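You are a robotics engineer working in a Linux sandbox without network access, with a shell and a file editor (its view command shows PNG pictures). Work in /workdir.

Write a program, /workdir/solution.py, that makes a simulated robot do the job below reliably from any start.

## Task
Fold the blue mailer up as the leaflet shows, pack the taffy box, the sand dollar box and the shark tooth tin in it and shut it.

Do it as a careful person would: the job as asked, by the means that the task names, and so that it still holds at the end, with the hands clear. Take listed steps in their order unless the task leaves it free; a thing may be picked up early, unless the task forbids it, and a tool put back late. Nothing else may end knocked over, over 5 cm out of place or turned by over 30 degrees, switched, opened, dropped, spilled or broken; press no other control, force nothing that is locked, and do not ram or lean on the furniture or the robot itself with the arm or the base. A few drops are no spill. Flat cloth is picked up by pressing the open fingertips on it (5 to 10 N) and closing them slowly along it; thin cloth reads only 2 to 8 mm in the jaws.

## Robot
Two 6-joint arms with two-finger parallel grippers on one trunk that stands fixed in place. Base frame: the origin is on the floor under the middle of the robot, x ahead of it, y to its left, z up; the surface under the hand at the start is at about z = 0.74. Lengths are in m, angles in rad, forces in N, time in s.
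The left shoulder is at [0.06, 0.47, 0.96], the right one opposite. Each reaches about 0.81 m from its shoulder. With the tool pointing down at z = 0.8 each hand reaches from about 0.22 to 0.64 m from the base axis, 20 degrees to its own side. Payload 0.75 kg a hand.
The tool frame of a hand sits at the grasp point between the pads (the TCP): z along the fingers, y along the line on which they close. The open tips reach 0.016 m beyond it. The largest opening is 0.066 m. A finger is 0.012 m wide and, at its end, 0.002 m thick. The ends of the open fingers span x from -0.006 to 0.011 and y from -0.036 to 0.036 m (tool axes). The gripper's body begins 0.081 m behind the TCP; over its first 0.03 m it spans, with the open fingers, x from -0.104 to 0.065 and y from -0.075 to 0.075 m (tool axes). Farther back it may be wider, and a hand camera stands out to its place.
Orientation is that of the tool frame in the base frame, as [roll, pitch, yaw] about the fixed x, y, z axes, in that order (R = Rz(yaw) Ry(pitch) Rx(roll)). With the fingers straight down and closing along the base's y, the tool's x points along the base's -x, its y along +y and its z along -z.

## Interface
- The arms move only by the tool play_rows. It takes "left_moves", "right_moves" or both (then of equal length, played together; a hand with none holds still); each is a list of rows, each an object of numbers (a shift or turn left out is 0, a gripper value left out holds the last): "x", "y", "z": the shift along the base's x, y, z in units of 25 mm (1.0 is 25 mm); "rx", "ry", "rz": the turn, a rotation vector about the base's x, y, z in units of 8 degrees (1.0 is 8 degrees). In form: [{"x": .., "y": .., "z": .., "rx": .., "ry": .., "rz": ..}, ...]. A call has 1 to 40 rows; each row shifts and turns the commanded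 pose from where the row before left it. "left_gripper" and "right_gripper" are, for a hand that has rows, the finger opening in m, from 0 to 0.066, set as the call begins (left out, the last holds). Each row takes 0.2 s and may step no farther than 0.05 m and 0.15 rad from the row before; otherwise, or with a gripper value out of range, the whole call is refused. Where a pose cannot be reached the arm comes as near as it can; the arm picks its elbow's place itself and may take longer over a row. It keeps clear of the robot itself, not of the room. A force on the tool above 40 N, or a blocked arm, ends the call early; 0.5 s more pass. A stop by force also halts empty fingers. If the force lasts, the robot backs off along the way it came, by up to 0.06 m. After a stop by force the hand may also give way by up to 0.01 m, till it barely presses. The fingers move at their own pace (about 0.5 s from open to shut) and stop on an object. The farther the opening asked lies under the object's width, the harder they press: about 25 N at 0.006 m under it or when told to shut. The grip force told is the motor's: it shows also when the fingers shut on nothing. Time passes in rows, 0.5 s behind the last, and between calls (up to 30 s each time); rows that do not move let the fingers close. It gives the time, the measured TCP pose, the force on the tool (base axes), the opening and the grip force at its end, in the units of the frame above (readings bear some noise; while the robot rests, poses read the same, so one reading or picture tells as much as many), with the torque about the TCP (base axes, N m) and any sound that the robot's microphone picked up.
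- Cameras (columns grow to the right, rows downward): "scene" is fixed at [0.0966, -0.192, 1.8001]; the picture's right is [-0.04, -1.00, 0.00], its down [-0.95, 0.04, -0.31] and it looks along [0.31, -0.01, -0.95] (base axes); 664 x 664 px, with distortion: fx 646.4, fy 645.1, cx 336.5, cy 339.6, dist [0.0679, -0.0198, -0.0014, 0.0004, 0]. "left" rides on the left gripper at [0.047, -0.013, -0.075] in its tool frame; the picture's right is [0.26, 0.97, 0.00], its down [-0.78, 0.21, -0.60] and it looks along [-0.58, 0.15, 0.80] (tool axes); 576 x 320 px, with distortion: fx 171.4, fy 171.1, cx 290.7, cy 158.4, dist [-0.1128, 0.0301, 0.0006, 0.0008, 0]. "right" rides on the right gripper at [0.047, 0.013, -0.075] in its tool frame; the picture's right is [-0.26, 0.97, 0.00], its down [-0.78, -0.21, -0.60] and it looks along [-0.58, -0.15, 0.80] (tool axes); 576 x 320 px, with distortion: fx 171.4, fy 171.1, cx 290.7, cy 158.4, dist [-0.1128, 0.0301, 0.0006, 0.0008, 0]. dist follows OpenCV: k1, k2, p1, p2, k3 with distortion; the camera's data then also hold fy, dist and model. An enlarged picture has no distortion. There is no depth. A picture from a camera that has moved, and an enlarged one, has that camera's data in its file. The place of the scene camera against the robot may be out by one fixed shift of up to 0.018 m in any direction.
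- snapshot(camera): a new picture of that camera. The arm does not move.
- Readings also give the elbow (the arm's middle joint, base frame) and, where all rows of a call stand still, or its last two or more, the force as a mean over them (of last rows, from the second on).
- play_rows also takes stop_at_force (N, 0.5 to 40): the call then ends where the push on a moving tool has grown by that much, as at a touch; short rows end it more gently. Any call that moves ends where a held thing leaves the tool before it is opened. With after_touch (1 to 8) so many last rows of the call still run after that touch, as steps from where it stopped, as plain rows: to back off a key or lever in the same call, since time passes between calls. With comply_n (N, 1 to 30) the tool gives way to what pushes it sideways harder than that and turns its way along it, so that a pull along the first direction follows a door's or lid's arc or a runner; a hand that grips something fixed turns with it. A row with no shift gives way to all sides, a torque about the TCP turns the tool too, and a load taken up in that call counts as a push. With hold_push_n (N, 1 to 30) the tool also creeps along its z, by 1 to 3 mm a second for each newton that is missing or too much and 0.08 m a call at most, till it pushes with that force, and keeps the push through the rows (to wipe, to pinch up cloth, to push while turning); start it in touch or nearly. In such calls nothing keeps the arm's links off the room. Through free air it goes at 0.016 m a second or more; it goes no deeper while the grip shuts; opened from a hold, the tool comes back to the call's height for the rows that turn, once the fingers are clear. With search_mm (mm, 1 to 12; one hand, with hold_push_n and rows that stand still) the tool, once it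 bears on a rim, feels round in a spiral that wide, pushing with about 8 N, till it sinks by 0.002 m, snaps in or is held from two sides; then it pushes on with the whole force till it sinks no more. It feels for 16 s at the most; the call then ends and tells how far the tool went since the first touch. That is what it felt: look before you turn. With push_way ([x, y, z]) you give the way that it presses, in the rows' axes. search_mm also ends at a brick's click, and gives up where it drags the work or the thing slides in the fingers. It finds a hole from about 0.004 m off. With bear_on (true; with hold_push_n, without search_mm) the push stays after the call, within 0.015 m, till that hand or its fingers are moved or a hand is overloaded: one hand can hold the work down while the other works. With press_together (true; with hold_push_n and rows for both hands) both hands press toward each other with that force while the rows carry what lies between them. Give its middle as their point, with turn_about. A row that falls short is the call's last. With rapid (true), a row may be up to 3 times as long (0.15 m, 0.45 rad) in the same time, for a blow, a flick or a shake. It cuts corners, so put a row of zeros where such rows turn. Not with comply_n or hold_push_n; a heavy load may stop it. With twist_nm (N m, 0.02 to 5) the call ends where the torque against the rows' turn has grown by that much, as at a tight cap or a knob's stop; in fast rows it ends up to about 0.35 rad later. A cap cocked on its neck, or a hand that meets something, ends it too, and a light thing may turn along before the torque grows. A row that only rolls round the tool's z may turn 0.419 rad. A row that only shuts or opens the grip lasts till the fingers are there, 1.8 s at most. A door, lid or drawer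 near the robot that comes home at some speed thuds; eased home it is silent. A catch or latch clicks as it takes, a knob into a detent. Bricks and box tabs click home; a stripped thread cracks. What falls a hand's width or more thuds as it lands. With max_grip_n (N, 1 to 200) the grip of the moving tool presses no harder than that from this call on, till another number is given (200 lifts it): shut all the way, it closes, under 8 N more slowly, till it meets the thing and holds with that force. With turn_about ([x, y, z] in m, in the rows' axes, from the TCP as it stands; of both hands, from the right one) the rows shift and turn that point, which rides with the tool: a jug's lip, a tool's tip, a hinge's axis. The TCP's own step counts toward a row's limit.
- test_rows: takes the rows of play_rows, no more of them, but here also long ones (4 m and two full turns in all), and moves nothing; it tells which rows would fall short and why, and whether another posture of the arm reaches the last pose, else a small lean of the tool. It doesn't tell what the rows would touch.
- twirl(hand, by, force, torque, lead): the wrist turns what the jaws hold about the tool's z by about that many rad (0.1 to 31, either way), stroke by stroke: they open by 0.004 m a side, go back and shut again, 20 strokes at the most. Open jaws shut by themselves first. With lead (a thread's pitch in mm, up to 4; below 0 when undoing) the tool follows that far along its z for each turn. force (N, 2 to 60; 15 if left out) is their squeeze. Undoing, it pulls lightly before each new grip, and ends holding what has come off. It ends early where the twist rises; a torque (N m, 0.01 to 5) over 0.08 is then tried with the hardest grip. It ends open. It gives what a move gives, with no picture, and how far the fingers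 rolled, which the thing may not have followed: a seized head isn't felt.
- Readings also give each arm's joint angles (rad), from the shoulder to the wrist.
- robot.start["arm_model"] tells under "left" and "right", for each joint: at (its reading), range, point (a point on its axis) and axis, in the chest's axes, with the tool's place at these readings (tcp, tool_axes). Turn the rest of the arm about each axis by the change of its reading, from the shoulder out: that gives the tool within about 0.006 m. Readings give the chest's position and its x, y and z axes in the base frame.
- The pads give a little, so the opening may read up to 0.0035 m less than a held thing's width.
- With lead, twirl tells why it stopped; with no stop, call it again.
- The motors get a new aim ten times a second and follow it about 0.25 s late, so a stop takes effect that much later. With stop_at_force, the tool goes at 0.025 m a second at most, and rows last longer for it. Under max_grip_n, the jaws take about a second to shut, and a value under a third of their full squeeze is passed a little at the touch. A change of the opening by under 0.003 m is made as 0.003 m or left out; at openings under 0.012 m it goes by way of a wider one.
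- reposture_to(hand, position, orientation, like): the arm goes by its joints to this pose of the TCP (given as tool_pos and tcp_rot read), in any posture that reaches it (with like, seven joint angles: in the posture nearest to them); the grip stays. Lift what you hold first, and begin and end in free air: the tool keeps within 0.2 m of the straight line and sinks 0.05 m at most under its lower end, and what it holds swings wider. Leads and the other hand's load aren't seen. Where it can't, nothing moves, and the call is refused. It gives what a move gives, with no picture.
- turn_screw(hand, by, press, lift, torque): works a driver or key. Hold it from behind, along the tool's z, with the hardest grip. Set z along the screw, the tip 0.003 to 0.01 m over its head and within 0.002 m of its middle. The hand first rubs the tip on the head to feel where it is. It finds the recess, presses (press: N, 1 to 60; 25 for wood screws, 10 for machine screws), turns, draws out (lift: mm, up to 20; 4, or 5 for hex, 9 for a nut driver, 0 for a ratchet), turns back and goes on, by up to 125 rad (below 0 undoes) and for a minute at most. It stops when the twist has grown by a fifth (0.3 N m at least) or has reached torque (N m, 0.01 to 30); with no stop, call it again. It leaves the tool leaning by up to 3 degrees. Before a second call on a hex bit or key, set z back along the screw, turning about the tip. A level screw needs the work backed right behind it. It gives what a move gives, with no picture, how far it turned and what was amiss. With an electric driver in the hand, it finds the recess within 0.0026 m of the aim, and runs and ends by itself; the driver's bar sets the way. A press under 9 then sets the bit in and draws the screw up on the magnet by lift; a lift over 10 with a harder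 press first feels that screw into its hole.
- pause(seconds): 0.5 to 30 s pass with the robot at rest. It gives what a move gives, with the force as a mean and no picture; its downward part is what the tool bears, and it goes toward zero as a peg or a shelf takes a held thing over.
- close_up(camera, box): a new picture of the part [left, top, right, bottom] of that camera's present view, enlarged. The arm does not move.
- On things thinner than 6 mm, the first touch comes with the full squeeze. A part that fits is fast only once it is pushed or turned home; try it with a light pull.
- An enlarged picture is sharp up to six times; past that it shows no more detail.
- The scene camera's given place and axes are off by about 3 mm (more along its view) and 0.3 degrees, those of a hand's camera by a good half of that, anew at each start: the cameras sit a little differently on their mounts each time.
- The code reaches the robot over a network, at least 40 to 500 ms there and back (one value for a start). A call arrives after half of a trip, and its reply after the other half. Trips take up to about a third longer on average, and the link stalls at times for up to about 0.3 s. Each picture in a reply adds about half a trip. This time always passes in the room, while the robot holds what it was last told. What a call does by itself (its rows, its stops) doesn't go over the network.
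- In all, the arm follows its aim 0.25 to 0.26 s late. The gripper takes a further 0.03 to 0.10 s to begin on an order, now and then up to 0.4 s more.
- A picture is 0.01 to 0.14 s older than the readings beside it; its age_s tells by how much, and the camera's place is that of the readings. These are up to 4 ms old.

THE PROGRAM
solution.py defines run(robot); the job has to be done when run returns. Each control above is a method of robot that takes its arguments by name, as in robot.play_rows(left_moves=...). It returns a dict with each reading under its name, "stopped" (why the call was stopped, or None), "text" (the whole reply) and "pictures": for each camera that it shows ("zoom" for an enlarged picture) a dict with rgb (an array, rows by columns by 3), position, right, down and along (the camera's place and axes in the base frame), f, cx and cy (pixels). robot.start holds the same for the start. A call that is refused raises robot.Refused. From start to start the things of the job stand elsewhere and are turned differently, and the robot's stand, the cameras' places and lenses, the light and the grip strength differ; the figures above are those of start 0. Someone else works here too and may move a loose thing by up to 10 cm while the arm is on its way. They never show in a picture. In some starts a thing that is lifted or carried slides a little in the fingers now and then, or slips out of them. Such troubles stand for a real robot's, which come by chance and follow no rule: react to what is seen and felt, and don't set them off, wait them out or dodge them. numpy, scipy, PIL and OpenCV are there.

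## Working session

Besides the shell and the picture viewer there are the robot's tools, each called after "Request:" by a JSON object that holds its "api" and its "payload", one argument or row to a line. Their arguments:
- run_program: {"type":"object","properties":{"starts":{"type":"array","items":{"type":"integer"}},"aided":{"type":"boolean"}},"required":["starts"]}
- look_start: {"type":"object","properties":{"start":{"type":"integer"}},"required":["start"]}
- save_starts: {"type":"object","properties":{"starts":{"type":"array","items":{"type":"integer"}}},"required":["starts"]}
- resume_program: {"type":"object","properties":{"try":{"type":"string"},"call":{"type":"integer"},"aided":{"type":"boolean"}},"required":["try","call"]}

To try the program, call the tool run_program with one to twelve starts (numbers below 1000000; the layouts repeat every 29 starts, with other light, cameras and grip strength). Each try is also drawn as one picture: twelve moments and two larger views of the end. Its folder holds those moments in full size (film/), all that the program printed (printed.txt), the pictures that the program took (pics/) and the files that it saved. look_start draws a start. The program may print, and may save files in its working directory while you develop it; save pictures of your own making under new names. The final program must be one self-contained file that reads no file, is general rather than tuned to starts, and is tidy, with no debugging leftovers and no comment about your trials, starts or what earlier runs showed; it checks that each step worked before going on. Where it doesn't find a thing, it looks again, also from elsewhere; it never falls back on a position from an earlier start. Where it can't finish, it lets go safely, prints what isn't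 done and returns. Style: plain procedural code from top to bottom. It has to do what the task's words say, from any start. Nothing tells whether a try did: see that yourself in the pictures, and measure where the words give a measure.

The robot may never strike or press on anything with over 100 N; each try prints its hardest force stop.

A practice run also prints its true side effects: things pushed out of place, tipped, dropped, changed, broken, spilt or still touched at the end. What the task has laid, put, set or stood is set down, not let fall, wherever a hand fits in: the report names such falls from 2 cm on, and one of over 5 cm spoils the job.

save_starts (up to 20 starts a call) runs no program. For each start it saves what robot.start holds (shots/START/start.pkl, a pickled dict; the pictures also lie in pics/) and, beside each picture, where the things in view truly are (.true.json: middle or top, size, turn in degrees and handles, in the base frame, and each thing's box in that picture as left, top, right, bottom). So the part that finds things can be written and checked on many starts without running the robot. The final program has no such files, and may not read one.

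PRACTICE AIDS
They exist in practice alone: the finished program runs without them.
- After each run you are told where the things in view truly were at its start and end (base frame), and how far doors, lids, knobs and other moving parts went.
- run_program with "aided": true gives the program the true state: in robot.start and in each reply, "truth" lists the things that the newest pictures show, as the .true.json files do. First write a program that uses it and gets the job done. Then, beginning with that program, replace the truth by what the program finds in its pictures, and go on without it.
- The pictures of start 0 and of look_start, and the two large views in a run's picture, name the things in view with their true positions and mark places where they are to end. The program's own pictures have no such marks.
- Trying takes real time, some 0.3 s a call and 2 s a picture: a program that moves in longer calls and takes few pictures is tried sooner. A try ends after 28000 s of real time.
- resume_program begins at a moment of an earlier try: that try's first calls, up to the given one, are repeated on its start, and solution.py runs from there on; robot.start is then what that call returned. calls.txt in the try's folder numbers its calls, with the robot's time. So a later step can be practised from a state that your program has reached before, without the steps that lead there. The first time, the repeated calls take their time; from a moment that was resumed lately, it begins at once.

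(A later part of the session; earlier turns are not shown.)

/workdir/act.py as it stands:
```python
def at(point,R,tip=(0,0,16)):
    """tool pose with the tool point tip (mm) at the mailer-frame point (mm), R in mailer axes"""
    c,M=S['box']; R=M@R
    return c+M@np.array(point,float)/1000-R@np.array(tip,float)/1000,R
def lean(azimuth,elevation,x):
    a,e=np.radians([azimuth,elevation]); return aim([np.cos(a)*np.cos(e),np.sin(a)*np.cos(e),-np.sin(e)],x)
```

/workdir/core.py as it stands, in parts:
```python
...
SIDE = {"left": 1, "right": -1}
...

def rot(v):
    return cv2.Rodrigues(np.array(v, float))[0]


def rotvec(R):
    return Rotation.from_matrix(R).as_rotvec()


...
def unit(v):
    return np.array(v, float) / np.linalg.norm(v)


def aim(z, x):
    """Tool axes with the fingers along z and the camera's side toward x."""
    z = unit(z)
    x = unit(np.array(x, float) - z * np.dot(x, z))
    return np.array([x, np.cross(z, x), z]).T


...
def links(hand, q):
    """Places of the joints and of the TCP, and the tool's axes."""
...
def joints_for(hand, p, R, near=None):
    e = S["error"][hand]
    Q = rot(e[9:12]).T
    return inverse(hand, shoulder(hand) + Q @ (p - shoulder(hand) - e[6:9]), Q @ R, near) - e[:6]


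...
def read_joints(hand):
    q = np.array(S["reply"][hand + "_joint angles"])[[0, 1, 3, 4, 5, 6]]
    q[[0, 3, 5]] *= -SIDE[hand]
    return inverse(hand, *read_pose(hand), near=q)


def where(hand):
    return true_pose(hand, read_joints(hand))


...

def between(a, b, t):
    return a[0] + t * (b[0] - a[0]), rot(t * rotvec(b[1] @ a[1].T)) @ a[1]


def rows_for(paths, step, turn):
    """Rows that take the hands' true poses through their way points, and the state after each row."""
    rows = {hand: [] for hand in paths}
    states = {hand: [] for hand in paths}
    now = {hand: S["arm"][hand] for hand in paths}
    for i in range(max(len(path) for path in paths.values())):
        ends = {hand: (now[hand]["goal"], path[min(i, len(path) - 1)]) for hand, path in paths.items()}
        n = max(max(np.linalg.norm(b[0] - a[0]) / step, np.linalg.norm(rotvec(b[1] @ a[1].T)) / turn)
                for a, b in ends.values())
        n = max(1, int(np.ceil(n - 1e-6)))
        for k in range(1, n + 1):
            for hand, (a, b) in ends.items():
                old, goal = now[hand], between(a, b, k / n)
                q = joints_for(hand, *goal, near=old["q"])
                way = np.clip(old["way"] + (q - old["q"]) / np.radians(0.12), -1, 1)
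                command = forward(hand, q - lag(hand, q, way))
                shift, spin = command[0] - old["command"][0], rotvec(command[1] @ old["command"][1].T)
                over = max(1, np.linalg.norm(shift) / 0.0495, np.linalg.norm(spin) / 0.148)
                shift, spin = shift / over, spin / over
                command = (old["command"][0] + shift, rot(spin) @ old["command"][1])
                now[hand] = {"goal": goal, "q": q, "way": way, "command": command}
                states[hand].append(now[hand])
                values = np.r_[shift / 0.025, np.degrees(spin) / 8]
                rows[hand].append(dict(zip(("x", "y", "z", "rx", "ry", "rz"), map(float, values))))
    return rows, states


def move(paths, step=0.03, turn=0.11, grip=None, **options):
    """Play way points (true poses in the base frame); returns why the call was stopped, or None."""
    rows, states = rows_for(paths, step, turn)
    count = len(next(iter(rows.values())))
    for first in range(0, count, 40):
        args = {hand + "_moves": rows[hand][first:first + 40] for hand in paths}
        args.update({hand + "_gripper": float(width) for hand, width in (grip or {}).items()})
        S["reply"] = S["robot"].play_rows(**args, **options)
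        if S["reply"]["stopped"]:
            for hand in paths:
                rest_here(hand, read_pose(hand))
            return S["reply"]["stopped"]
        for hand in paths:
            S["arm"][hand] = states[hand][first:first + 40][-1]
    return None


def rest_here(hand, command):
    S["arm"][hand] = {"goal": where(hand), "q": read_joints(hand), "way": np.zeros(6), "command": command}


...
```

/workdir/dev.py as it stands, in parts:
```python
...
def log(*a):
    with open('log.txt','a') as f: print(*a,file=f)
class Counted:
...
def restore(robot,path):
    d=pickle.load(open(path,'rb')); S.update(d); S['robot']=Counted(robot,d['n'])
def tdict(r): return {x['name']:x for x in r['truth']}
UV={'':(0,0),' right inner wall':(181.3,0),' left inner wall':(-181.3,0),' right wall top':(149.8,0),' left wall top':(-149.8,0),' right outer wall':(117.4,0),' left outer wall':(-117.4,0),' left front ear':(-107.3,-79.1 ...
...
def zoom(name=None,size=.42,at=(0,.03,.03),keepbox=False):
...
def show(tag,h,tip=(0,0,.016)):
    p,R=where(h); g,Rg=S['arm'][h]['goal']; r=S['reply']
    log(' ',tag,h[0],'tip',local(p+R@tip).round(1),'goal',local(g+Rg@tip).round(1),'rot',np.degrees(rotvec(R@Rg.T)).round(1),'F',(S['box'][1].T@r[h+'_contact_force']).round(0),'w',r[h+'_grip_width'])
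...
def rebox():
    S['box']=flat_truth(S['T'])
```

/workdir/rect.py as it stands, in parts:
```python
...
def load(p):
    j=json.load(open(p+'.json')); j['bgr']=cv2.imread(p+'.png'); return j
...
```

```bash
cd /workdir; ./V 4 400
```

```text
   jerr l [ 0.09 -0.06  0.9   0.46  0.05 -0.63] way [-0.8  1.   1.  -1.  -1.   1. ] q [-51.  39.  94. -26.  27. -31.]
  pre l tip [-44.5  -2.2  18.1] goal [-40.  -0.  20.] rot [0.5 0.3 0.3] F [-3. -1.  5.] w 0.0
   jerr l [ 0.04  0.08  1.15  0.57  0.23 -0.93] way [-0.7  1.   0.4 -1.  -1.   1. ] q [-51.  40.  93. -28.  26. -30.]
  pre l tip [-45.4  -3.4   6.6] goal [-40.  -0.  10.] rot [0.8 0.6 0.4] F [-8. -6.  5.] w 0.0
   jerr l [-0.08 -0.6   0.67  0.54  0.47 -0.87] way [-0.7  1.  -1.  -1.  -1.   1. ] q [-51.  42.  93. -29.  25. -28.]
  pre l tip [-36.7   0.7   2.3] goal [-40.  -0.  -6.] rot [-0.5 -0.3  0.2] F [-9. -6. 13.] w 0.0
None box d(6 4 1) yaw 0 tilt 0 
VAR 45 10 0
  in r tip [208.3  30.1  -0. ] goal [199.  25.   0.] rot [-0.4 -0.1 -1.1] F [ 8. -8.  7.] w 0.0659
  up r tip [208.3  31.1   1.2] goal [199.  25.   2.] rot [-0.4 -0.5 -0.9] F [ 3.  9. -8.] w 0.0659
None box d(1 1 1) yaw 1 tilt 0 
  up r tip [208.3  31.3   3.7] goal [199.  25.   5.] rot [-0.6 -0.4 -1.1] F [ 3. 10. -8.] w 0.0659
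None box d(1 1 1) yaw 1 tilt 0 rO=1 rT=1
  up r tip [200.1  24.8   9.4] goal [199.  25.  10.] rot [-0.2 -0.1  0.2] F [-2. 10. -7.] w 0.0659
45_10 box d(1 1 1) yaw 1 tilt 0 rT=1
None box d(1 2 1) yaw 1 tilt 0 rT=1
VAR 75 10 0
  in r tip [208.7  27.7  -0.9] goal [199.  25.   0.] rot [-0.3  0.2 -1.2] F [ 10. -12.   6.] w 0.0659
  up r tip [208.5  29.1   0.8] goal [199.  25.   2.] rot [-0.5  0.3 -1. ] F [ 3.  3. -7.] w 0.0659
None box d(0 0 1) yaw 0 tilt 0 rO=1
  up r tip [208.5  30.    2.3] goal [199.  25.   5.] rot [-0.5 -0.1 -0.9] F [ 2.  5. -9.] w 0.0659
None box d(0 1 1) yaw 0 tilt 0 rO=1
  up r tip [208.3  30.1   7.5] goal [199.  25.  10.] rot [-0.5 -0.1 -0.8] F [ 3. -0. -8.] w 0.0659
75_10 box d(0 1 1) yaw 0 tilt 0 rI=1 rO=3 rT=1
None box d(0 1 1) yaw 0 tilt 0 rI=1 rT=1
VAR 60 0 5
  in r tip [210.2  27.4   0.5] goal [209.  25.   0.] rot [-0.2 -0.  -0.4] F [ 4. -8.  4.] w 0.0659
  hp r tip [207.   29.1  -0.3] goal [209.  25.   0.] rot [-0.5  0.4 -1.3] F [  9. -11.   6.] w 0.0659
  up r tip [207.2  29.8   0.2] goal [209.  25.   2.] rot [-0.6  0.1 -0.9] F [ 4. -1. -7.] w 0.0659
None box d(0 0 1) yaw 1 tilt 0 rI=1 rO=1 rT=1
  up r tip [206.4  31.9   2.1] goal [209.  25.   5.] rot [-1.   0.1 -1.4] F [ 6. -1. -6.] w 0.0659
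None box d(0 1 1) yaw 1 tilt 0 rI=1 rO=2 rT=1
  up r tip [204.2  34.5   4.7] goal [209.  25.  10.] rot [-1.2 -0.1 -1.9] F [ 8.  1. -8.] w 0.0659
60_10 box d(-2 2 1) yaw 2 tilt 0 rI=2 rO=2 rT=2
None box d(-2 2 1) yaw 2 tilt 0 rI=1 rT=1
VAR 85 6 0
  in r tip [209.1  25.5  -0.9] goal [203.  25.   0.] rot [-0.5  0.2 -0.5] F [  8. -10.   3.] w 0.0659
  up r tip [209.2  25.8  -0.3] goal [203.  25.   2.] rot [-0.5  0.2 -0.7] F [ 1.  2. -7.] w 0.0659
None box d(-0 1 1) yaw 0 tilt 0 
  up r tip [208.8  26.8   3.2] goal [203.  25.   5.] rot [-0.6 -0.1 -0.6] F [-0.  4. -9.] w 0.0659
None box d(-0 1 1) yaw 0 tilt 0 rO=2
  up r tip [208.7  26.8   7.6] goal [203.  25.  10.] rot [-0.6 -0.1 -0.6] F [ 1.  1. -8.] w 0.0659
85_10 box d(-0 1 1) yaw 0 tilt 0 rI=1 rO=3 rT=1
None box d(-0 1 1) yaw 0 tilt 0 rI=1 rT=1
```

```bash
cd /workdir; cat > a3.py <<'E'
for f in ('lib0','kin','fit0'): exec(open(f'/workdir/{f}.py').read())
import glob
def jac(h,q):
    p,R,P,A=fk(h,q,True); return np.vstack([np.cross(A,p-P).T,A.T])
for D in sorted(glob.glob('runs/006*')):
  O=pickle.load(open(D+'/fr.pkl','rb'))
  for h in SIDE:
    S=[o for o in O if o[0]==h]; E=np.array([ik(h,*o[4])-o[2] for o in S]); T=np.array([jac(h,o[3]).T@np.r_[o[5],o[6]] for o in S])
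    s=''
    for j in range(6):
        k,b=np.polyfit(T[:,j],E[:,j],1); s+='K %4.0f e0 %5.2f tq %.2f| '%(1/k,np.degrees(b),T[:,j].std())
    print(h[0],s)
E
python3 a3.py
```

```text
l K  556 e0 -0.03 tq 0.23| K  224 e0  0.89 tq 1.39| K  403 e0  0.45 tq 2.69| K   63 e0  0.05 tq 0.13| K 3592 e0 -0.03 tq 1.64| K  668 e0 -0.02 tq 0.05| 
r K  171 e0  0.02 tq 0.21| K  205 e0  0.95 tq 1.27| K  441 e0  0.39 tq 2.55| K   62 e0 -0.01 tq 0.12| K 2142 e0  0.02 tq 1.58| K -170 e0  0.02 tq 0.05| 
l K  239 e0 -0.02 tq 0.27| K  246 e0  0.85 tq 1.36| K  444 e0  0.51 tq 2.70| K   72 e0  0.01 tq 0.14| K 2827 e0 -0.02 tq 1.65| K  -84 e0 -0.00 tq 0.05| 
r K  427 e0  0.03 tq 0.25| K  199 e0  0.89 tq 1.54| K  427 e0  0.41 tq 2.75| K   85 e0  0.03 tq 0.10| K 2456 e0  0.01 tq 1.64| K -171 e0  0.03 tq 0.05| 
l K  192 e0 -0.01 tq 0.23| K  206 e0  0.90 tq 1.34| K  450 e0  0.45 tq 2.66| K   84 e0  0.01 tq 0.14| K 20207 e0 -0.00 tq 1.66| K  173 e0 -0.06 tq 0.05| 
r K 1254 e0 -0.00 tq 0.24| K  222 e0  0.99 tq 1.29| K  387 e0  0.32 tq 2.52| K   78 e0 -0.02 tq 0.12| K 124425 e0  0.05 tq 1.58| K   81 e0  0.04 tq 0.04| 
```

```bash
cd /workdir; python3 - <<'E'
s=open('core.py').read()
s=s.replace('''                way = np.clip(old["way"] + (q - old["q"]) / np.radians(0.12), -1, 1)
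''','''                ahead = q - old["trail"]
                way = np.clip(old["way"] + 0.75 * ahead / np.radians(0.12), -1, 1)
''')
s=s.replace('''"q": q, "way": way, "command": command}''','''"q": q, "trail": q - 0.25 * ahead, "way": way, "command": command}''')
s=s.replace('''            S["arm"][hand] = states[hand][first:first + 40][-1]
''','''            state = states[hand][first:first + 40][-1]
            S["arm"][hand] = dict(state, trail=state["q"])
''')
s=s.replace('''    S["arm"][hand] = {"goal": where(hand), "q": read_joints(hand), "way": np.zeros(6), "command": command}
''','''    q = read_joints(hand)
    S["arm"][hand] = {"goal": where(hand), "q": q, "trail": q, "way": np.zeros(6), "command": command}


def trim(*hands):
    """In free air: let the next move start from where the joints have come to rest."""
    for hand in hands:
        S["arm"][hand] = dict(S["arm"][hand], trail=read_joints(hand))
''')
open('core.py','w').write(s)
s=open('dev.py').read()
s=s.replace("S['robot']=Counted(robot,d['n'])","S['robot']=Counted(robot,d['n'])\n    for h in SIDE: S['arm'][h].setdefault('trail',S['arm'][h]['q'])")
open('dev.py','w').write(s)
E
cat >> act.py <<'E'
def hold(h,u,v,az,el=65,x=(0,-1,0),depth=6,w=3):
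    H=lean(az,el,x)
    move({h:[at((u,v,70),H),at((u,v,w+8),H)]},grip={h:0}); trim(h)
    move({h:[at((u,v,w+3),H),at((u,v,w-depth),H)]},step=.004)
def rise(h,d=.06):
    p,R=where(h); trim(h); move({h:[(p+[0,0,d],R)]})
def arc(hinge,out,r,deg):
    a=np.radians(deg); return np.array([*hinge,1.5])+r*(np.cos(a)*np.array([*out,0])+[0,0,np.sin(a)])
E
cat > e5.py <<'E'
def run(robot):
    restore(robot,'/workdir/runs/008_start219/ck_cal.pkl')
    tip=(0,-34,16); tp=np.array(tip)/1000; h='right'
    hold('left',-30,75,0); show('hold','left'); zoom(None); rebox()
    L=lean(180,80,[0,-1,0]); hg=(84.8,75); out=(1,0); at0=(.1,.07,.02)
    move({h:[at((142,75,50),L,tip),at((142,75,6),L,tip)]},grip={h:.066}); trim(h)
    move({h:[at((140,75,0.5),L,tip),at((126,75,0.5),L,tip)]},step=.003); show('in',h,tp)
    a0=0
    for a in (10,20,30,45):
        move({h:[at(arc(hg,out,41,b)-[0,0,1],L,tip) for b in np.linspace(a0,a,6)[1:]]},step=.002); a0=a; show('up',h,tp); zoom('up%d'%a,.2,at0)
    L=lean(180,50,[0,-1,0])
    move({h:[at((150,75,35),L,tip)]}); zoom('rel',.2,at0)
    for a in (60,90,110,130,150,170):
        move({h:[at((150,75,3),L,tip),at(arc(hg,out,38,3),L,tip)]+[at(arc(hg,out,38,b),L,tip) for b in np.arange(10,a+1,10)]},step=.01); show('push',h,tp); zoom('held%d'%a if a in (90,150) else None,.2,at0)
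        move({h:[at(arc(hg,out,38,b),L,tip) for b in np.arange(a,10,-20)]+[at((150,75,10),L,tip)]}); zoom(None,.2,at0)
    S['robot'].pause(seconds=20); zoom('late',.2,at0)
E
./mk core.py dev.py see.py act.py e5.py
```

```text
(no output)
```

Request:
{"api": "resume_program", "payload": {
  "try": "runs/008_start219",
  "call": 43,
  "aided": true
}}

```text
start 219: the program ran to its end; ended at 145 s after 41 calls; force stops 0; side effects: shore mailer back is still touched; picture: runs/010_start219/film.png
truly, at the start (base frame, m): blue mailer middle [0.371, -0.011, 0.741], turned -85.0 degrees; taffy box middle [0.487, 0.23, 0.748], turned 107.0 degrees; blue mailer inside top [0.375, -0.011, 0.743], turned -85.0 degrees; sand dollar box middle [0.391, -0.309, 0.748], turned -140.0 degrees; shark tooth tin middle [0.523, -0.211, 0.748], turned 101.0 degrees; blue mailer left wall top middle [0.359, 0.138, 0.741], turned to -0.0 degrees (shut 90.0, open 0.0); blue mailer left outer wall middle [0.362, 0.106, 0.741], turned to -0.0 degrees (shut 90.0, open 0.0); blue mailer left back ear middle [0.441, 0.103, 0.741], turned to 0.0 degrees (shut 90.0, open 0.0); blue mailer left inner wall middle [0.356, 0.17, 0.741], turned to -0.0 degrees (shut 90.0, open 0.0); blue mailer left front ear middle [0.284, 0.089, 0.741], turned to -0.0 degrees (shut 90.0, open 0.0); blue mailer left lid wing middle [0.522, 0.1, 0.741], turned to 0.0 degrees (shut 90.0, open 0.0); blue mailer back wall middle [0.452, -0.004, 0.741], turned to -0.0 degrees (shut 90.0, open 0.0); blue mailer front wall middle [0.292, -0.018, 0.741], turned to 0.0 degrees (shut 90.0, open 0.0); blue mailer lid middle [0.53, 0.002, 0.741], turned to -0.0 degrees (shut 90.0, open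 0.0); blue mailer right front ear middle [0.302, -0.125, 0.741], turned to -0.0 degrees (shut 90.0, open 0.0); blue mailer right wall top middle [0.384, -0.16, 0.741], turned to -0.0 degrees (shut 90.0, open 0.0)
truly, at the end (base frame, m): blue mailer middle [0.378, -0.016, 0.742], turned -83.0 degrees; taffy box middle [0.487, 0.23, 0.748], turned 107.0 degrees; blue mailer inside top [0.382, -0.015, 0.743], turned -83.0 degrees; sand dollar box middle [0.391, -0.309, 0.748], turned -140.0 degrees; shark tooth tin middle [0.523, -0.211, 0.748], turned 101.0 degrees; blue mailer back wall middle [0.458, -0.006, 0.741], turned to -0.0 degrees (shut 90.0, open 0.0); blue mailer right back ear middle [0.47, -0.113, 0.742], turned to 0.0 degrees (shut 90.0, open 0.0); blue mailer left back ear middle [0.444, 0.1, 0.742], turned to 0.0 degrees (shut 90.0, open 0.0); blue mailer right wall top middle [0.396, -0.164, 0.742], turned to -0.0 degrees (shut 90.0, open 0.0); blue mailer right outer wall middle [0.392, -0.132, 0.742], turned to 0.0 degrees (shut 90.0, open 0.0); blue mailer right inner wall middle [0.4, -0.196, 0.742], turned to -0.0 degrees (shut 90.0, open 0.0); blue mailer lid middle [0.537, 0.003, 0.741], turned to 0.0 degrees (shut 90.0, open 0.0); blue mailer left lid wing middle [0.525, 0.101, 0.742], turned to 0.0 degrees (shut 90.0, open 0.0); blue mailer left outer wall middle [0.364, 0.101, 0.742], turned to 0.0 degrees (shut 90.0, open 0.0); blue mailer right lid wing middle [0.549, -0.094, 0.742], turned to 0.0 degrees (shut 90.0, open 0.0); blue mailer left wall top middle [0.361, 0.133, 0.742], turned to -0.0 degrees (shut 90.0, open 0.0)
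truly, parts that move: blue mailer left wall top turns from 90 (shut) to 0 (open) degrees: -0 at the start, -0 to -0 on the way, -0 at the end; blue mailer left outer wall turns from 90 (shut) to 0 (open) degrees: -0 at the start, -0 to -0 on the way, 0 at the end; blue mailer left back ear turns from 90 (shut) to 0 (open) degrees: 0 at the start, 0 to 0 on the way, 0 at the end; blue mailer left inner wall turns from 90 (shut) to 0 (open) degrees: -0 at the start, -0 to -0 on the way, -0 at the end; blue mailer left front ear turns from 90 (shut) to 0 (open) degrees: -0 at the start, -0 to -0 on the way, -0 at the end; blue mailer left lid wing turns from 90 (shut) to 0 (open) degrees: 0 at the start, 0 to 0 on the way, 0 at the end; blue mailer back wall turns from 90 (shut) to 0 (open) degrees: -0 at the start, -0 to -0 on the way, -0 at the end; blue mailer front wall turns from 90 (shut) to 0 (open) degrees: 0 at the start, 0 to 0 on the way, -0 at the end
```

```bash
cd /workdir; ./V 4 400
```

```text
  hold l tip [-28.3  73.9   2.3] goal [-30.  75.  -3.] rot [-0.4  0.  -0.1] F [-10.  -9.  10.] w 0.0
None box d(2 1 2) yaw 0 tilt 0 
  in r tip [133.4  77.1  -0.9] goal [126.   75.    0.5] rot [-0.6  0.3 -0.6] F [ 10. -12.   4.] w 0.0659
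  up r tip [133.1  78.1   3.2] goal [125.2  75.    7.6] rot [-0.7  0.3 -0.6] F [ 0.  4. -9.] w 0.0659
up10 box d(1 2 2) yaw 0 tilt 0 rBE=5
  up r tip [124.7  74.7  11.8] goal [123.3  75.   14.5] rot [-0.3  0.2 -0.1] F [-1.  1. -8.] w 0.0659
up20 box d(1 2 2) yaw 1 tilt 0 
  up r tip [122.5  75.1  18. ] goal [120.3  75.   21. ] rot [-0.3  0.4 -0.2] F [-0.  0. -7.] w 0.0659
up30 box d(2 2 2) yaw 1 tilt 0 
  up r tip [115.7  74.5  26.5] goal [113.8  75.   29.5] rot [-0.2  0.4 -0.2] F [-0.  0. -8.] w 0.0659
up45 box d(2 3 2) yaw 1 tilt 0 
rel box d(2 3 2) yaw 1 tilt 0 
  push r tip [104.6  74.5  31.2] goal [103.8  75.   34.4] rot [-0.4  0.3  0. ] F [-0. -0. -7.] w 0.0659
None box d(2 3 2) yaw 1 tilt 0 
None box d(2 3 2) yaw 1 tilt 0 
  push r tip [85.7 73.9 37.8] goal [84.8 75.  39.5] rot [-0.3  0.2  0.1] F [  6. -10.   3.] w 0.0659
held90 box d(2 4 2) yaw 1 tilt 0 
None box d(2 4 2) yaw 1 tilt 0 
  push r tip [72.4 74.3 35.5] goal [71.8 75.  37.2] rot [-0.4  0.4  0.1] F [ 5. -9.  3.] w 0.0659
None box d(2 4 2) yaw 1 tilt 0 
None box d(2 4 2) yaw 1 tilt 0 
  push r tip [62.2 74.3 28.9] goal [60.4 75.  30.6] rot [-0.5  0.2  0.1] F [  7. -11.   4.] w 0.0659
None box d(2 4 2) yaw 1 tilt 0 
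None box d(2 4 2) yaw 1 tilt 0 
  push r tip [53.4 74.  18.9] goal [51.9 75.  20.5] rot [-0.2  0.3 -0.3] F [ 7. -9.  5.] w 0.0659
held150 box d(3 5 2) yaw 2 tilt 0 
None box d(3 5 2) yaw 2 tilt 0 
  push r tip [49.6 74.5  6.8] goal [47.4 75.   8.1] rot [-0.3  0.3 -0.1] F [  7. -10.   4.] w 0.0659
None box d(4 5 2) yaw 2 tilt 0 
None box d(4 5 2) yaw 2 tilt 0 
late box d(4 5 2) yaw 2 tilt 0 
```

View /workdir/m0.png

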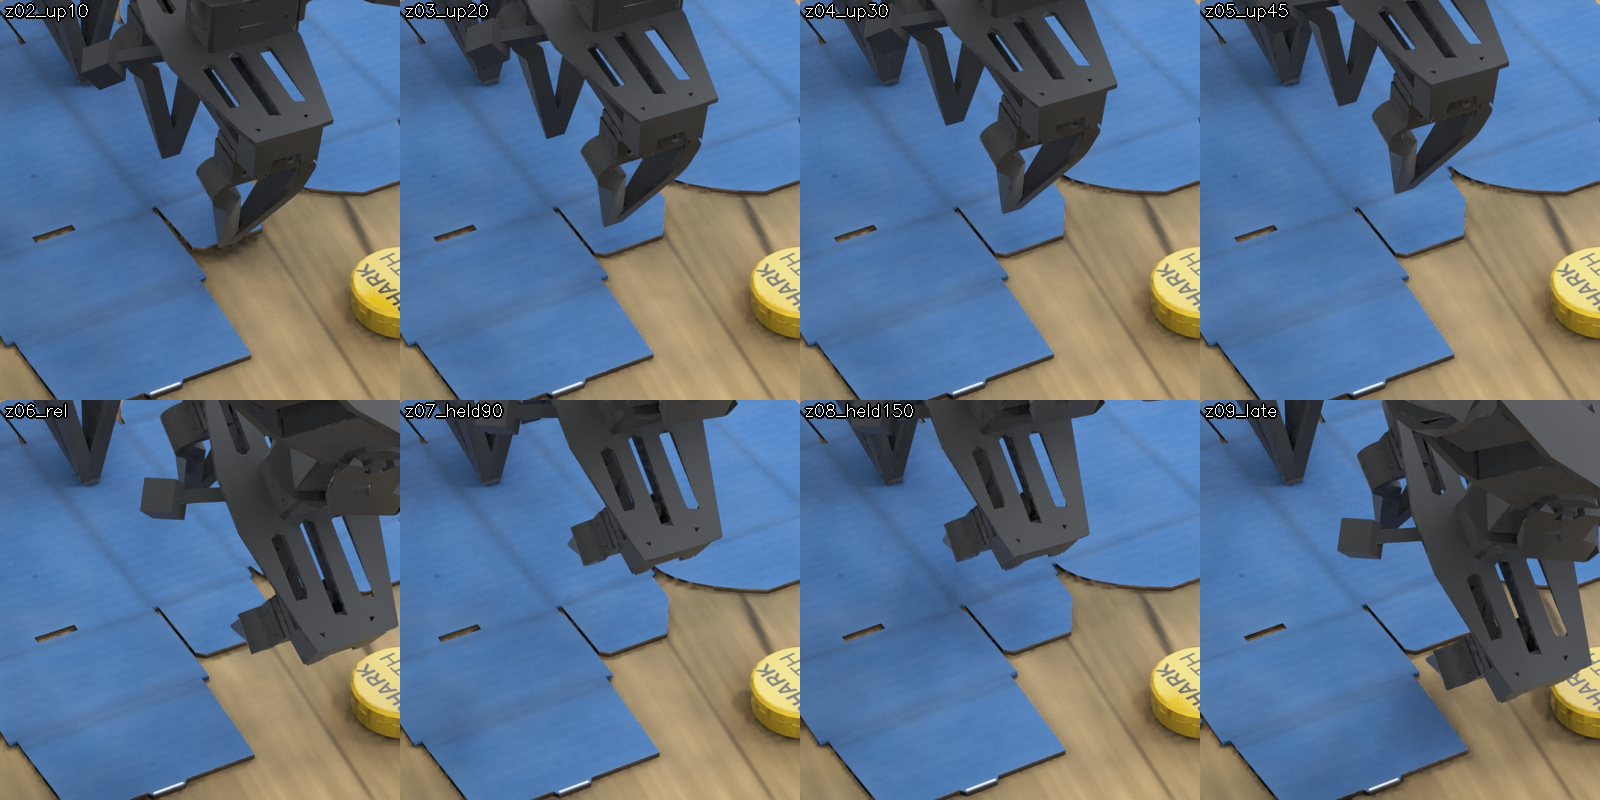

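```bash
cd /workdir; cat > a3.py <<'E'
for f in ('lib0','kin','fit0'): exec(open(f'/workdir/{f}.py').read())
import glob
def jac(h,q):
    p,R,P,A=fk(h,q,True); return np.vstack([np.cross(A,p-P).T,A.T])
for mode in (0,.03,.1,.3,1):
 for D in sorted(glob.glob('runs/006*'))[:2]:
  O=pickle.load(open(D+'/fr.pkl','rb'))
  A=[];b=[];A2=[];b2=[]
  for o in O:
    h=o[0]; J=jac(h,o[3]); e=ik(h,*o[4])-o[2]
    W=np.diag([1,1,1,mode,mode,mode]); P=W@np.linalg.pinv(J.T@W,1e-6) if mode==0 else W@np.linalg.solve(W@J@J.T@W+1e-3*np.eye(6),W@J)
    r=np.linalg.norm(fk(h,o[3],True)[2][4,:2]-[.06,.47*SIDE[h]])
    A.append(np.hstack([P[:3]*e,P[:3,1:3],P[:3,1:2]*r])); b.append(o[5])
  A=np.vstack(A); b=np.concatenate(b); x=np.linalg.lstsq(A,b,rcond=None)[0]; print(mode,x.round(1),(b-A@x).std().round(2),b.std().round(2))
print(np.array([o[6] for o in O]).std(0))
E
python3 a3.py
```

```text
0 [ 24.  148.6 355.6  13.8  90.3  -0.    0.6  -2.8  -6.2] 2.72 5.3
0 [ 21.7 153.  299.7  -8.9 144.3   0.    0.3  -2.5  -5.3] 3.13 5.42
0.03 [ 27.7 161.7 280.9  -3.9 121.4 -32.9   0.7  -2.1  -6.9] 2.35 5.3
0.03 [ 28.6 163.  236.6 -23.4 154.3 -43.8   0.4  -1.9  -6. ] 2.89 5.42
0.1 [ 23.7 151.7 172.6 -45.6  -3.8 -14.1   0.6  -1.1  -6. ] 1.98 5.3
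0.1 [ 26.2 152.2 146.  -48.3 -48.3 -15.2   0.2  -0.9  -4.8] 2.65 5.42
0.3 [  20.4  143.9  149.1 -204.9  -25.8  -10.3    0.6   -0.9   -5.7] 1.93 5.3
0.3 [ 27.  144.2 126.  -15.  -67.   -9.2   0.3  -0.7  -4.7] 2.61 5.42
1 [  19.8  142.7  146.  -247.   -27.6   -8.4    0.6   -0.8   -5.6] 1.92 5.3
1 [ 27.3 142.8 123.4  18.2 -67.9  -8.5   0.4  -0.7  -4.7] 2.6 5.42
[0.1369 0.1772 0.0529]
```

```bash
cd /workdir; python3 - <<'E'
s=open('core.py').read()
s=s.replace('''def rot(v):''','''STIFFNESS = np.array([70.0, 265, 227, 15, 37, 10])
NO_PUSH = np.zeros(3)


def rot(v):''',1)
s=s.replace('''def between(a, b, t):
    return a[0] + t * (b[0] - a[0]), rot(t * rotvec(b[1] @ a[1].T)) @ a[1]
''','''def give(hand, q, push):
    """How far the soft joints have to be commanded beyond q for the fingertips to push with that force."""
    points, R = links(hand, q)
    across = [-np.sin(q[0]), np.cos(q[0]), 0]
    forearm = unit(points[4] - points[3])
    axes = np.array([[0, 0, 1], across, across, forearm, R @ [np.sin(q[5]), np.cos(q[5]), 0], R[:, 2]])
    return np.cross(axes, points[-1] + 0.016 * R[:, 2] - points[:-1]) @ push / STIFFNESS


def between(a, b, t):
    """A way point is a place, axes and, if given, the force that the fingertips exert there."""
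    a, b = (*a, NO_PUSH), (*b, NO_PUSH)
    return a[0] + t * (b[0] - a[0]), rot(t * rotvec(b[1] @ a[1].T)) @ a[1], a[2] + t * (b[2] - a[2])
''')
s=s.replace('''                q = joints_for(hand, *goal, near=old["q"])
''','''                q = joints_for(hand, *goal[:2], near=old["q"])
                q = q + give(hand, q, goal[2])
''')
open('core.py','w').write(s)
s=open('dev.py').read()
s=s.replace("g,Rg=S['arm'][h]['goal']","g,Rg=S['arm'][h]['goal'][:2]")
open('dev.py','w').write(s)
E
cat > act.py <<'E'
def at(point,R,tip=(0,0,16),push=(0,0,0)):
    """tool pose with the tool point tip (mm) at the mailer-frame point (mm), R in mailer axes"""
    c,M=S['box']; R=M@R
    return c+M@np.array(point,float)/1000-R@np.array(tip,float)/1000,R,M@np.array(push,float)
def lean(azimuth,elevation,x):
    a,e=np.radians([azimuth,elevation]); return aim([np.cos(a)*np.cos(e),np.sin(a)*np.cos(e),-np.sin(e)],x)
def hold(h,u,v,az,el=65,x=(0,-1,0),force=12,w=3):
    H=lean(az,el,x)
    move({h:[at((u,v,70),H),at((u,v,w+8),H)]},grip={h:0}); trim(h)
    move({h:[at((u,v,w),H)]+[at((u,v,w),H,push=(0,0,-force*k)) for k in (.3,.6,1)]},step=.004)
def rise(h,d=.06):
    p,R=where(h); trim(h); move({h:[(p+[0,0,d],R)]})
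def arc(hinge,out,r,deg):
    a=np.radians(deg); return np.array([*hinge,1.5])+r*(np.cos(a)*np.array([*out,0])+[0,0,np.sin(a)])
E
cat > e5.py <<'E'
def run(robot):
    restore(robot,'/workdir/runs/008_start219/ck_cal.pkl')
    tip=(0,-34,16); tp=np.array(tip)/1000; h='right'
    hold('left',-40,75,0,force=15); show('hold','left'); zoom(None); rebox()
    hg=(84.8,75); out=(1,0); at0=(.1,.07,.02)
    for el,down,fwd,N in ((80,0,4,4),(80,0,8,8),(88,0,6,6),(60,8,12,4),(45,8,12,4),(45,14,20,4)):
        log('VAR',el,down,fwd,N); L=lean(180,el,[0,-1,0])
        move({h:[at((140,75,40),L,tip),at((140,75,6),L,tip)]},grip={h:.066}); trim(h)
        move({h:[at((138,75,0),L,tip,(0,0,-1)),at((133,75,0),L,tip,(-2,0,-1)),at((132,75,0),L,tip,(-3,0,-down)),at((132,75,0),L,tip,(-fwd,0,-down)),at((132,75,0),L,tip,(-fwd,0,-down))]},step=.003); show('in',h,tp)
        move({h:[at((132,75,0),L,tip,(-N,0,0))]+[at(arc(hg,out,47,b)-[0,0,1],L,tip,(-N*np.cos(np.radians(b)),0,1-N*np.sin(np.radians(b)))) for b in (3,7,12,18,25)]}); show('up',h,tp); zoom('up%d'%el,.2,at0)
        move({h:[at((150,75,25),L,tip)]}); zoom(None,.4); rebox()
        if S['tang'].get('rBE',0)>2:
            H=lean(180,80,[0,-1,0]); move({h:[at((150,75,50),H,tip),at((122,75,50),H,tip),at((122,75,3),H,tip,(0,0,-3)),at((122,75,50),H,tip)]}); zoom(None)
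E
./mk core.py dev.py see.py act.py e5.py
```

```text
(no output)
```

Request:
{"api": "resume_program", "payload": {
  "try": "runs/008_start219",
  "call": 43,
  "aided": true
}}

```text
start 219: the program ran to its end; ended at 129 s after 51 calls; force stops 0; side effects: shore mailer back is still touched; picture: runs/011_start219/film.png
truly, at the start (base frame, m): blue mailer middle [0.371, -0.011, 0.741], turned -85.0 degrees; taffy box middle [0.487, 0.23, 0.748], turned 107.0 degrees; blue mailer inside top [0.375, -0.011, 0.743], turned -85.0 degrees; sand dollar box middle [0.391, -0.309, 0.748], turned -140.0 degrees; shark tooth tin middle [0.523, -0.211, 0.748], turned 101.0 degrees; blue mailer left wall top middle [0.359, 0.138, 0.741], turned to -0.0 degrees (shut 90.0, open 0.0); blue mailer left outer wall middle [0.362, 0.106, 0.741], turned to -0.0 degrees (shut 90.0, open 0.0); blue mailer left back ear middle [0.441, 0.103, 0.741], turned to 0.0 degrees (shut 90.0, open 0.0); blue mailer left inner wall middle [0.356, 0.17, 0.741], turned to -0.0 degrees (shut 90.0, open 0.0); blue mailer left front ear middle [0.284, 0.089, 0.741], turned to -0.0 degrees (shut 90.0, open 0.0); blue mailer left lid wing middle [0.522, 0.1, 0.741], turned to 0.0 degrees (shut 90.0, open 0.0); blue mailer back wall middle [0.452, -0.004, 0.741], turned to -0.0 degrees (shut 90.0, open 0.0); blue mailer front wall middle [0.292, -0.018, 0.741], turned to 0.0 degrees (shut 90.0, open 0.0); blue mailer lid middle [0.53, 0.002, 0.741], turned to -0.0 degrees (shut 90.0, open 0.0); blue mailer right front ear middle [0.302, -0.125, 0.741], turned to -0.0 degrees (shut 90.0, open 0.0); blue mailer right wall top middle [0.384, -0.16, 0.741], turned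 to -0.0 degrees (shut 90.0, open 0.0)
truly, at the end (base frame, m): blue mailer middle [0.37, -0.005, 0.742], turned -86.0 degrees; taffy box middle [0.487, 0.23, 0.748], turned 107.0 degrees; blue mailer inside top [0.374, -0.004, 0.743], turned -86.0 degrees; sand dollar box middle [0.391, -0.309, 0.748], turned -140.0 degrees; shark tooth tin middle [0.523, -0.211, 0.748], turned 101.0 degrees; blue mailer back wall middle [0.45, 0.002, 0.741], turned to 0.0 degrees (shut 90.0, open 0.0); blue mailer left back ear middle [0.44, 0.109, 0.742], turned to 0.1 degrees (shut 90.0, open 0.0); blue mailer right back ear middle [0.457, -0.104, 0.749], turned to 19.6 degrees (shut 90.0, open 0.0); blue mailer lid middle [0.529, 0.008, 0.742], turned to 0.1 degrees (shut 90.0, open 0.0); blue mailer left lid wing middle [0.521, 0.106, 0.742], turned to 0.1 degrees (shut 90.0, open 0.0); blue mailer left outer wall middle [0.361, 0.113, 0.742], turned to 0.1 degrees (shut 90.0, open 0.0); blue mailer right outer wall middle [0.379, -0.122, 0.742], turned to 0.0 degrees (shut 90.0, open 0.0); blue mailer right lid wing middle [0.536, -0.09, 0.742], turned to 0.1 degrees (shut 90.0, open 0.0); blue mailer right wall top middle [0.381, -0.154, 0.742], turned to 0.0 degrees (shut 90.0, open 0.0); blue mailer left wall top middle [0.358, 0.145, 0.742], turned to -0.0 degrees (shut 90.0, open 0.0); blue mailer right inner wall middle [0.384, -0.185, 0.742], turned to 0.0 degrees (shut 90.0, open 0.0)
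truly, parts that move: blue mailer left wall top turns from 90 (shut) to 0 (open) degrees: -0 at the start, -0 to -0 on the way, -0 at the end; blue mailer left outer wall turns from 90 (shut) to 0 (open) degrees: -0 at the start, -0 to 0.1 on the way, 0.1 at the end; blue mailer left back ear turns from 90 (shut) to 0 (open) degrees: 0 at the start, 0 to 0.1 on the way, 0.1 at the end; blue mailer left inner wall turns from 90 (shut) to 0 (open) degrees: -0 at the start, -0 to -0 on the way, -0 at the end; blue mailer left front ear turns from 90 (shut) to 0 (open) degrees: -0 at the start, -0 to -0 on the way, 0 at the end; blue mailer left lid wing turns from 90 (shut) to 0 (open) degrees: 0 at the start, 0 to 0.1 on the way, 0.1 at the end; blue mailer back wall turns from 90 (shut) to 0 (open) degrees: -0 at the start, -0 to -0 on the way, 0 at the end; blue mailer front wall turns from 90 (shut) to 0 (open) degrees: 0 at the start, 0 to 0 on the way, -0 at the end
```

```bash
cd /workdir; ./V 6 300
```

```text
  hold l tip [-41.5  72.3   1.9] goal [-40.  75.   3.] rot [ 0.8 -0.  -0.6] F [ 7.  3. 17.] w 0.0
None box d(-1 -0 2) yaw 0 tilt 0 
VAR 80 0 4 4
  in r tip [130.2  74.5  -1.1] goal [132.  75.   0.] rot [ 0.9  0.7 -1.3] F [ 15. -15.   4.] w 0.0659
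  up r tip [126.9  74.9  16.7] goal [127.4  75.   20.4] rot [ 1.   0.9 -1.2] F [ 5.  1. -8.] w 0.0659
up80 box d(-1 -1 2) yaw 0 tilt 0 rBE=22
None box d(-2 -1 2) yaw 0 tilt 0 rBE=5
None box d(-1 -0 2) yaw 0 tilt 0 rBE=5
VAR 80 0 8 8
  in r tip [127.8  76.3   0.8] goal [132.  75.   0.] rot [ 2.   0.7 -2.1] F [17. -8.  2.] w 0.0659
  up r tip [122.4  76.6  18.6] goal [127.4  75.   20.4] rot [ 2.4  0.6 -1.7] F [ 7.  2. -4.] w 0.0659
up80 box d(-2 1 2) yaw 0 tilt 0 rBE=31
None box d(-2 1 2) yaw 0 tilt 0 rBE=24
None box d(0 -0 2) yaw -0 tilt 0 rBE=18
VAR 88 0 6 6
  in r tip [127.7  74.9  -0.5] goal [132.  75.   0.] rot [ 1.5  0.6 -1.5] F [ 19. -14.   4.] w 0.0659
  up r tip [108.3  65.7  18.2] goal [127.4  75.   20.4] rot [2.6 1.  0.2] F [ 2.  0. -6.] w 0.0659
up88 box d(0 -0 2) yaw 1 tilt 0 rBE=58
None box d(0 -0 2) yaw 1 tilt 0 rBE=26
None box d(0 -0 2) yaw 0 tilt 0 rBE=20
VAR 60 8 12 4
  in r tip [120.4  71.5  -0.7] goal [132.  75.   0.] rot [ 1.8  1.5 -1.4] F [15. -7. 11.] w 0.0659
  up r tip [116.5  68.7  18.7] goal [127.4  75.   20.4] rot [0.7 0.6 0.3] F [ 0. -1. -9.] w 0.0659
up60 box d(0 -0 2) yaw 0 tilt 0 rBE=39
None box d(0 -0 2) yaw 0 tilt 0 rBE=27
None box d(0 -0 2) yaw 0 tilt 0 rBE=20
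VAR 45 8 12 4
  in r tip [127.7  74.8  -0.1] goal [132.  75.   0.] rot [ 1.1  1.  -1. ] F [14. -7. 12.] w 0.0659
  up r tip [116.9  68.4  19.1] goal [127.4  75.   20.4] rot [0.6 1.  0.4] F [-0.  1. -7.] w 0.0659
up45 box d(0 -0 2) yaw 0 tilt 0 rBE=35
None box d(0 -0 2) yaw 0 tilt 0 rBE=27
None box d(0 -0 2) yaw 0 tilt 0 rBE=20
VAR 45 14 20 4
  in r tip [125.   73.6   0. ] goal [132.  75.   0.] rot [ 1.2  1.4 -0.9] F [20. -4. 19.] w 0.0659
  up r tip [115.9  69.   19.7] goal [127.4  75.   20.4] rot [0.8 0.7 0.3] F [-1.  3. -8.] w 0.0659
up45 box d(-1 -1 2) yaw -2 tilt 0 rBE=37
None box d(-1 -1 2) yaw -2 tilt 0 rBE=27
None box d(1 0 2) yaw -1 tilt 0 rBE=20
```

```bash
cd /workdir
sed -i 's/STIFFNESS = np.array(\[70.0, 265, 227, 15, 37, 10\])/STIFFNESS = np.array([90.0, 265, 227, 40, 80, 30])/' core.py
cat > e5.py <<'E'
def pry(h,hg,out,r,to,x,N=4,el=80):
    az=np.degrees(np.arctan2(-out[1],-out[0])); L=lean(az,el,x); o=np.array([*out,0.]); up=np.array([0,0,1.])
    tip=(0,-34*np.sign(L[:,1]@-o),16); e=np.array([*hg,0])+r*o
    move({h:[at(e+8*o+[0,0,70],L,tip),at(e+8*o+[0,0,6],L,tip)]},grip={h:.066}); trim(h)
    P=[at(e+6*o,L,tip,-up),at(e+o,L,tip,-2*o-up),at(e,L,tip,-3*o),at(e,L,tip,-N*o),at(e,L,tip,-N*o),at(e,L,tip,-N*o)]
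    for b in np.r_[3,7,np.arange(12,to,7),to]:
        a=np.radians(b); P.append(at(arc(hg,out,r,b)-up,L,tip,-N*np.cos(a)*o+(1-N*np.sin(a))*up))
    move({h:P},step=.01); return L,tip
def run(robot):
    restore(robot,'/workdir/runs/008_start219/ck_cal.pkl')
    h='right'
    hold('left',-40,75,0,force=15); show('hold','left'); zoom(None); rebox()
    hg=(84.8,75); out=(1,0); at0=(.06,.03,.02)
    L,tip=pry(h,hg,out,47,45,(0,-1,0)); tp=np.array(tip)/1000; show('pry',h,tp); zoom('pry',.3,at0)
    move({h:[at((135,75,45),L,tip),at((150,75,35),L,tip)]}); zoom(None,.3,at0)
    L=lean(180,55,[0,-1,0])
    for a in (70,90,110,130,150,170):
        move({h:[at((145,75,3),L,tip),at(arc(hg,out,38,3),L,tip)]+[at(arc(hg,out,38,b),L,tip) for b in np.arange(10,a+1,10)]},step=.01); show('push',h,tp); zoom('held%d'%a if a in (90,150) else None,.3,at0)
        move({h:[at(arc(hg,out,38,b),L,tip) for b in np.arange(a,10,-20)]+[at((150,75,10),L,tip)]}); zoom(None,.3,at0)
    S['robot'].pause(seconds=25); zoom('late',.3,at0)
    rise(h); rise('left')
    hold('left',-30,30,-30,force=15); zoom(None); 
    hg=(30,-51.5); out=(0,-1); at0=(.0,-.03,.02)
    L,tip=pry(h,hg,out,58,45,(-1,0,0),N=5,el=85); tp=np.array(tip)/1000; show('pry',h,tp); zoom('pry',.3,at0)
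    move({h:[at((30,-115,55),L,tip),at((30,-125,35),L,tip)]}); zoom(None,.3,at0)
    L=lean(90,70,[-1,0,0])
    for a in (70,90,110,130,150):
        move({h:[at((30,-120,3),L,tip),at(arc(hg,out,50,3),L,tip)]+[at(arc(hg,out,50,b),L,tip) for b in np.arange(10,a+1,10)]},step=.01); show('push',h,tp); zoom('held%d'%a if a in (90,150) else None,.3,at0)
        move({h:[at(arc(hg,out,50,b),L,tip) for b in np.arange(a,10,-20)]+[at((30,-120,10),L,tip)]}); zoom(None,.3,at0)
E
./mk core.py dev.py see.py act.py e5.py
```

```text
(no output)
```

Request:
{"api": "resume_program", "payload": {
  "try": "runs/008_start219",
  "call": 43,
  "aided": true
}}

```text
start 219: the program ran to its end; ended at 170 s after 64 calls; force stops 0; side effects: shore mailer is still touched; picture: runs/012_start219/film.png
truly, at the start (base frame, m): blue mailer middle [0.371, -0.011, 0.741], turned -85.0 degrees; taffy box middle [0.487, 0.23, 0.748], turned 107.0 degrees; blue mailer inside top [0.375, -0.011, 0.743], turned -85.0 degrees; sand dollar box middle [0.391, -0.309, 0.748], turned -140.0 degrees; shark tooth tin middle [0.523, -0.211, 0.748], turned 101.0 degrees; blue mailer left wall top middle [0.359, 0.138, 0.741], turned to -0.0 degrees (shut 90.0, open 0.0); blue mailer left outer wall middle [0.362, 0.106, 0.741], turned to -0.0 degrees (shut 90.0, open 0.0); blue mailer left back ear middle [0.441, 0.103, 0.741], turned to 0.0 degrees (shut 90.0, open 0.0); blue mailer left inner wall middle [0.356, 0.17, 0.741], turned to -0.0 degrees (shut 90.0, open 0.0); blue mailer left front ear middle [0.284, 0.089, 0.741], turned to -0.0 degrees (shut 90.0, open 0.0); blue mailer left lid wing middle [0.522, 0.1, 0.741], turned to 0.0 degrees (shut 90.0, open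 0.0); blue mailer back wall middle [0.452, -0.004, 0.741], turned to -0.0 degrees (shut 90.0, open 0.0); blue mailer front wall middle [0.292, -0.018, 0.741], turned to 0.0 degrees (shut 90.0, open 0.0); blue mailer lid middle [0.53, 0.002, 0.741], turned to -0.0 degrees (shut 90.0, open 0.0); blue mailer right front ear middle [0.302, -0.125, 0.741], turned to -0.0 degrees (shut 90.0, open 0.0); blue mailer right wall top middle [0.384, -0.16, 0.741], turned to -0.0 degrees (shut 90.0, open 0.0)
truly, at the end (base frame, m): blue mailer middle [0.369, -0.007, 0.741], turned -84.0 degrees; taffy box middle [0.487, 0.23, 0.748], turned 107.0 degrees; blue mailer inside top [0.373, -0.007, 0.743], turned -84.0 degrees; sand dollar box middle [0.391, -0.309, 0.748], turned -140.0 degrees; shark tooth tin middle [0.523, -0.211, 0.748], turned 101.0 degrees; blue mailer front wall middle [0.289, -0.015, 0.742], turned to 0.0 degrees (shut 90.0, open 0.0); blue mailer back wall middle [0.449, 0.001, 0.742], turned to 0.0 degrees (shut 90.0, open 0.0); blue mailer right front ear middle [0.301, -0.122, 0.742], turned to 0.0 degrees (shut 90.0, open 0.0); blue mailer left back ear middle [0.437, 0.108, 0.742], turned to 0.0 degrees (shut 90.0, open 0.0); blue mailer left outer wall middle [0.357, 0.11, 0.742], turned to 0.0 degrees (shut 90.0, open 0.0); blue mailer left wall top middle [0.354, 0.142, 0.742], turned to -0.0 degrees (shut 90.0, open 0.0); blue mailer right outer wall middle [0.381, -0.124, 0.742], turned to 0.0 degrees (shut 90.0, open 0.0); blue mailer right back ear middle [0.456, -0.084, 0.764], turned to 89.1 degrees (shut 90.0, open 0.0); blue mailer lid middle [0.528, 0.009, 0.742], turned to -0.0 degrees (shut 90.0, open 0.0); blue mailer left front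 ear middle [0.28, 0.092, 0.742], turned to 0.0 degrees (shut 90.0, open 0.0); blue mailer left lid wing middle [0.518, 0.106, 0.742], turned to 0.0 degrees (shut 90.0, open 0.0)
truly, parts that move: blue mailer left wall top turns from 90 (shut) to 0 (open) degrees: -0 at the start, -0 to -0 on the way, -0 at the end; blue mailer left outer wall turns from 90 (shut) to 0 (open) degrees: -0 at the start, -0 to -0 on the way, 0 at the end; blue mailer left back ear turns from 90 (shut) to 0 (open) degrees: 0 at the start, 0 to 0 on the way, 0 at the end; blue mailer left inner wall turns from 90 (shut) to 0 (open) degrees: -0 at the start, -0 to -0 on the way, -0 at the end; blue mailer left front ear turns from 90 (shut) to 0 (open) degrees: -0 at the start, -0 to -0 on the way, 0 at the end; blue mailer left lid wing turns from 90 (shut) to 0 (open) degrees: 0 at the start, 0 to 0 on the way, 0 at the end; blue mailer back wall turns from 90 (shut) to 0 (open) degrees: -0 at the start, -0 to -0 on the way, 0 at the end; blue mailer front wall turns from 90 (shut) to 0 (open) degrees: 0 at the start, 0 to 0 on the way, 0 at the end
```

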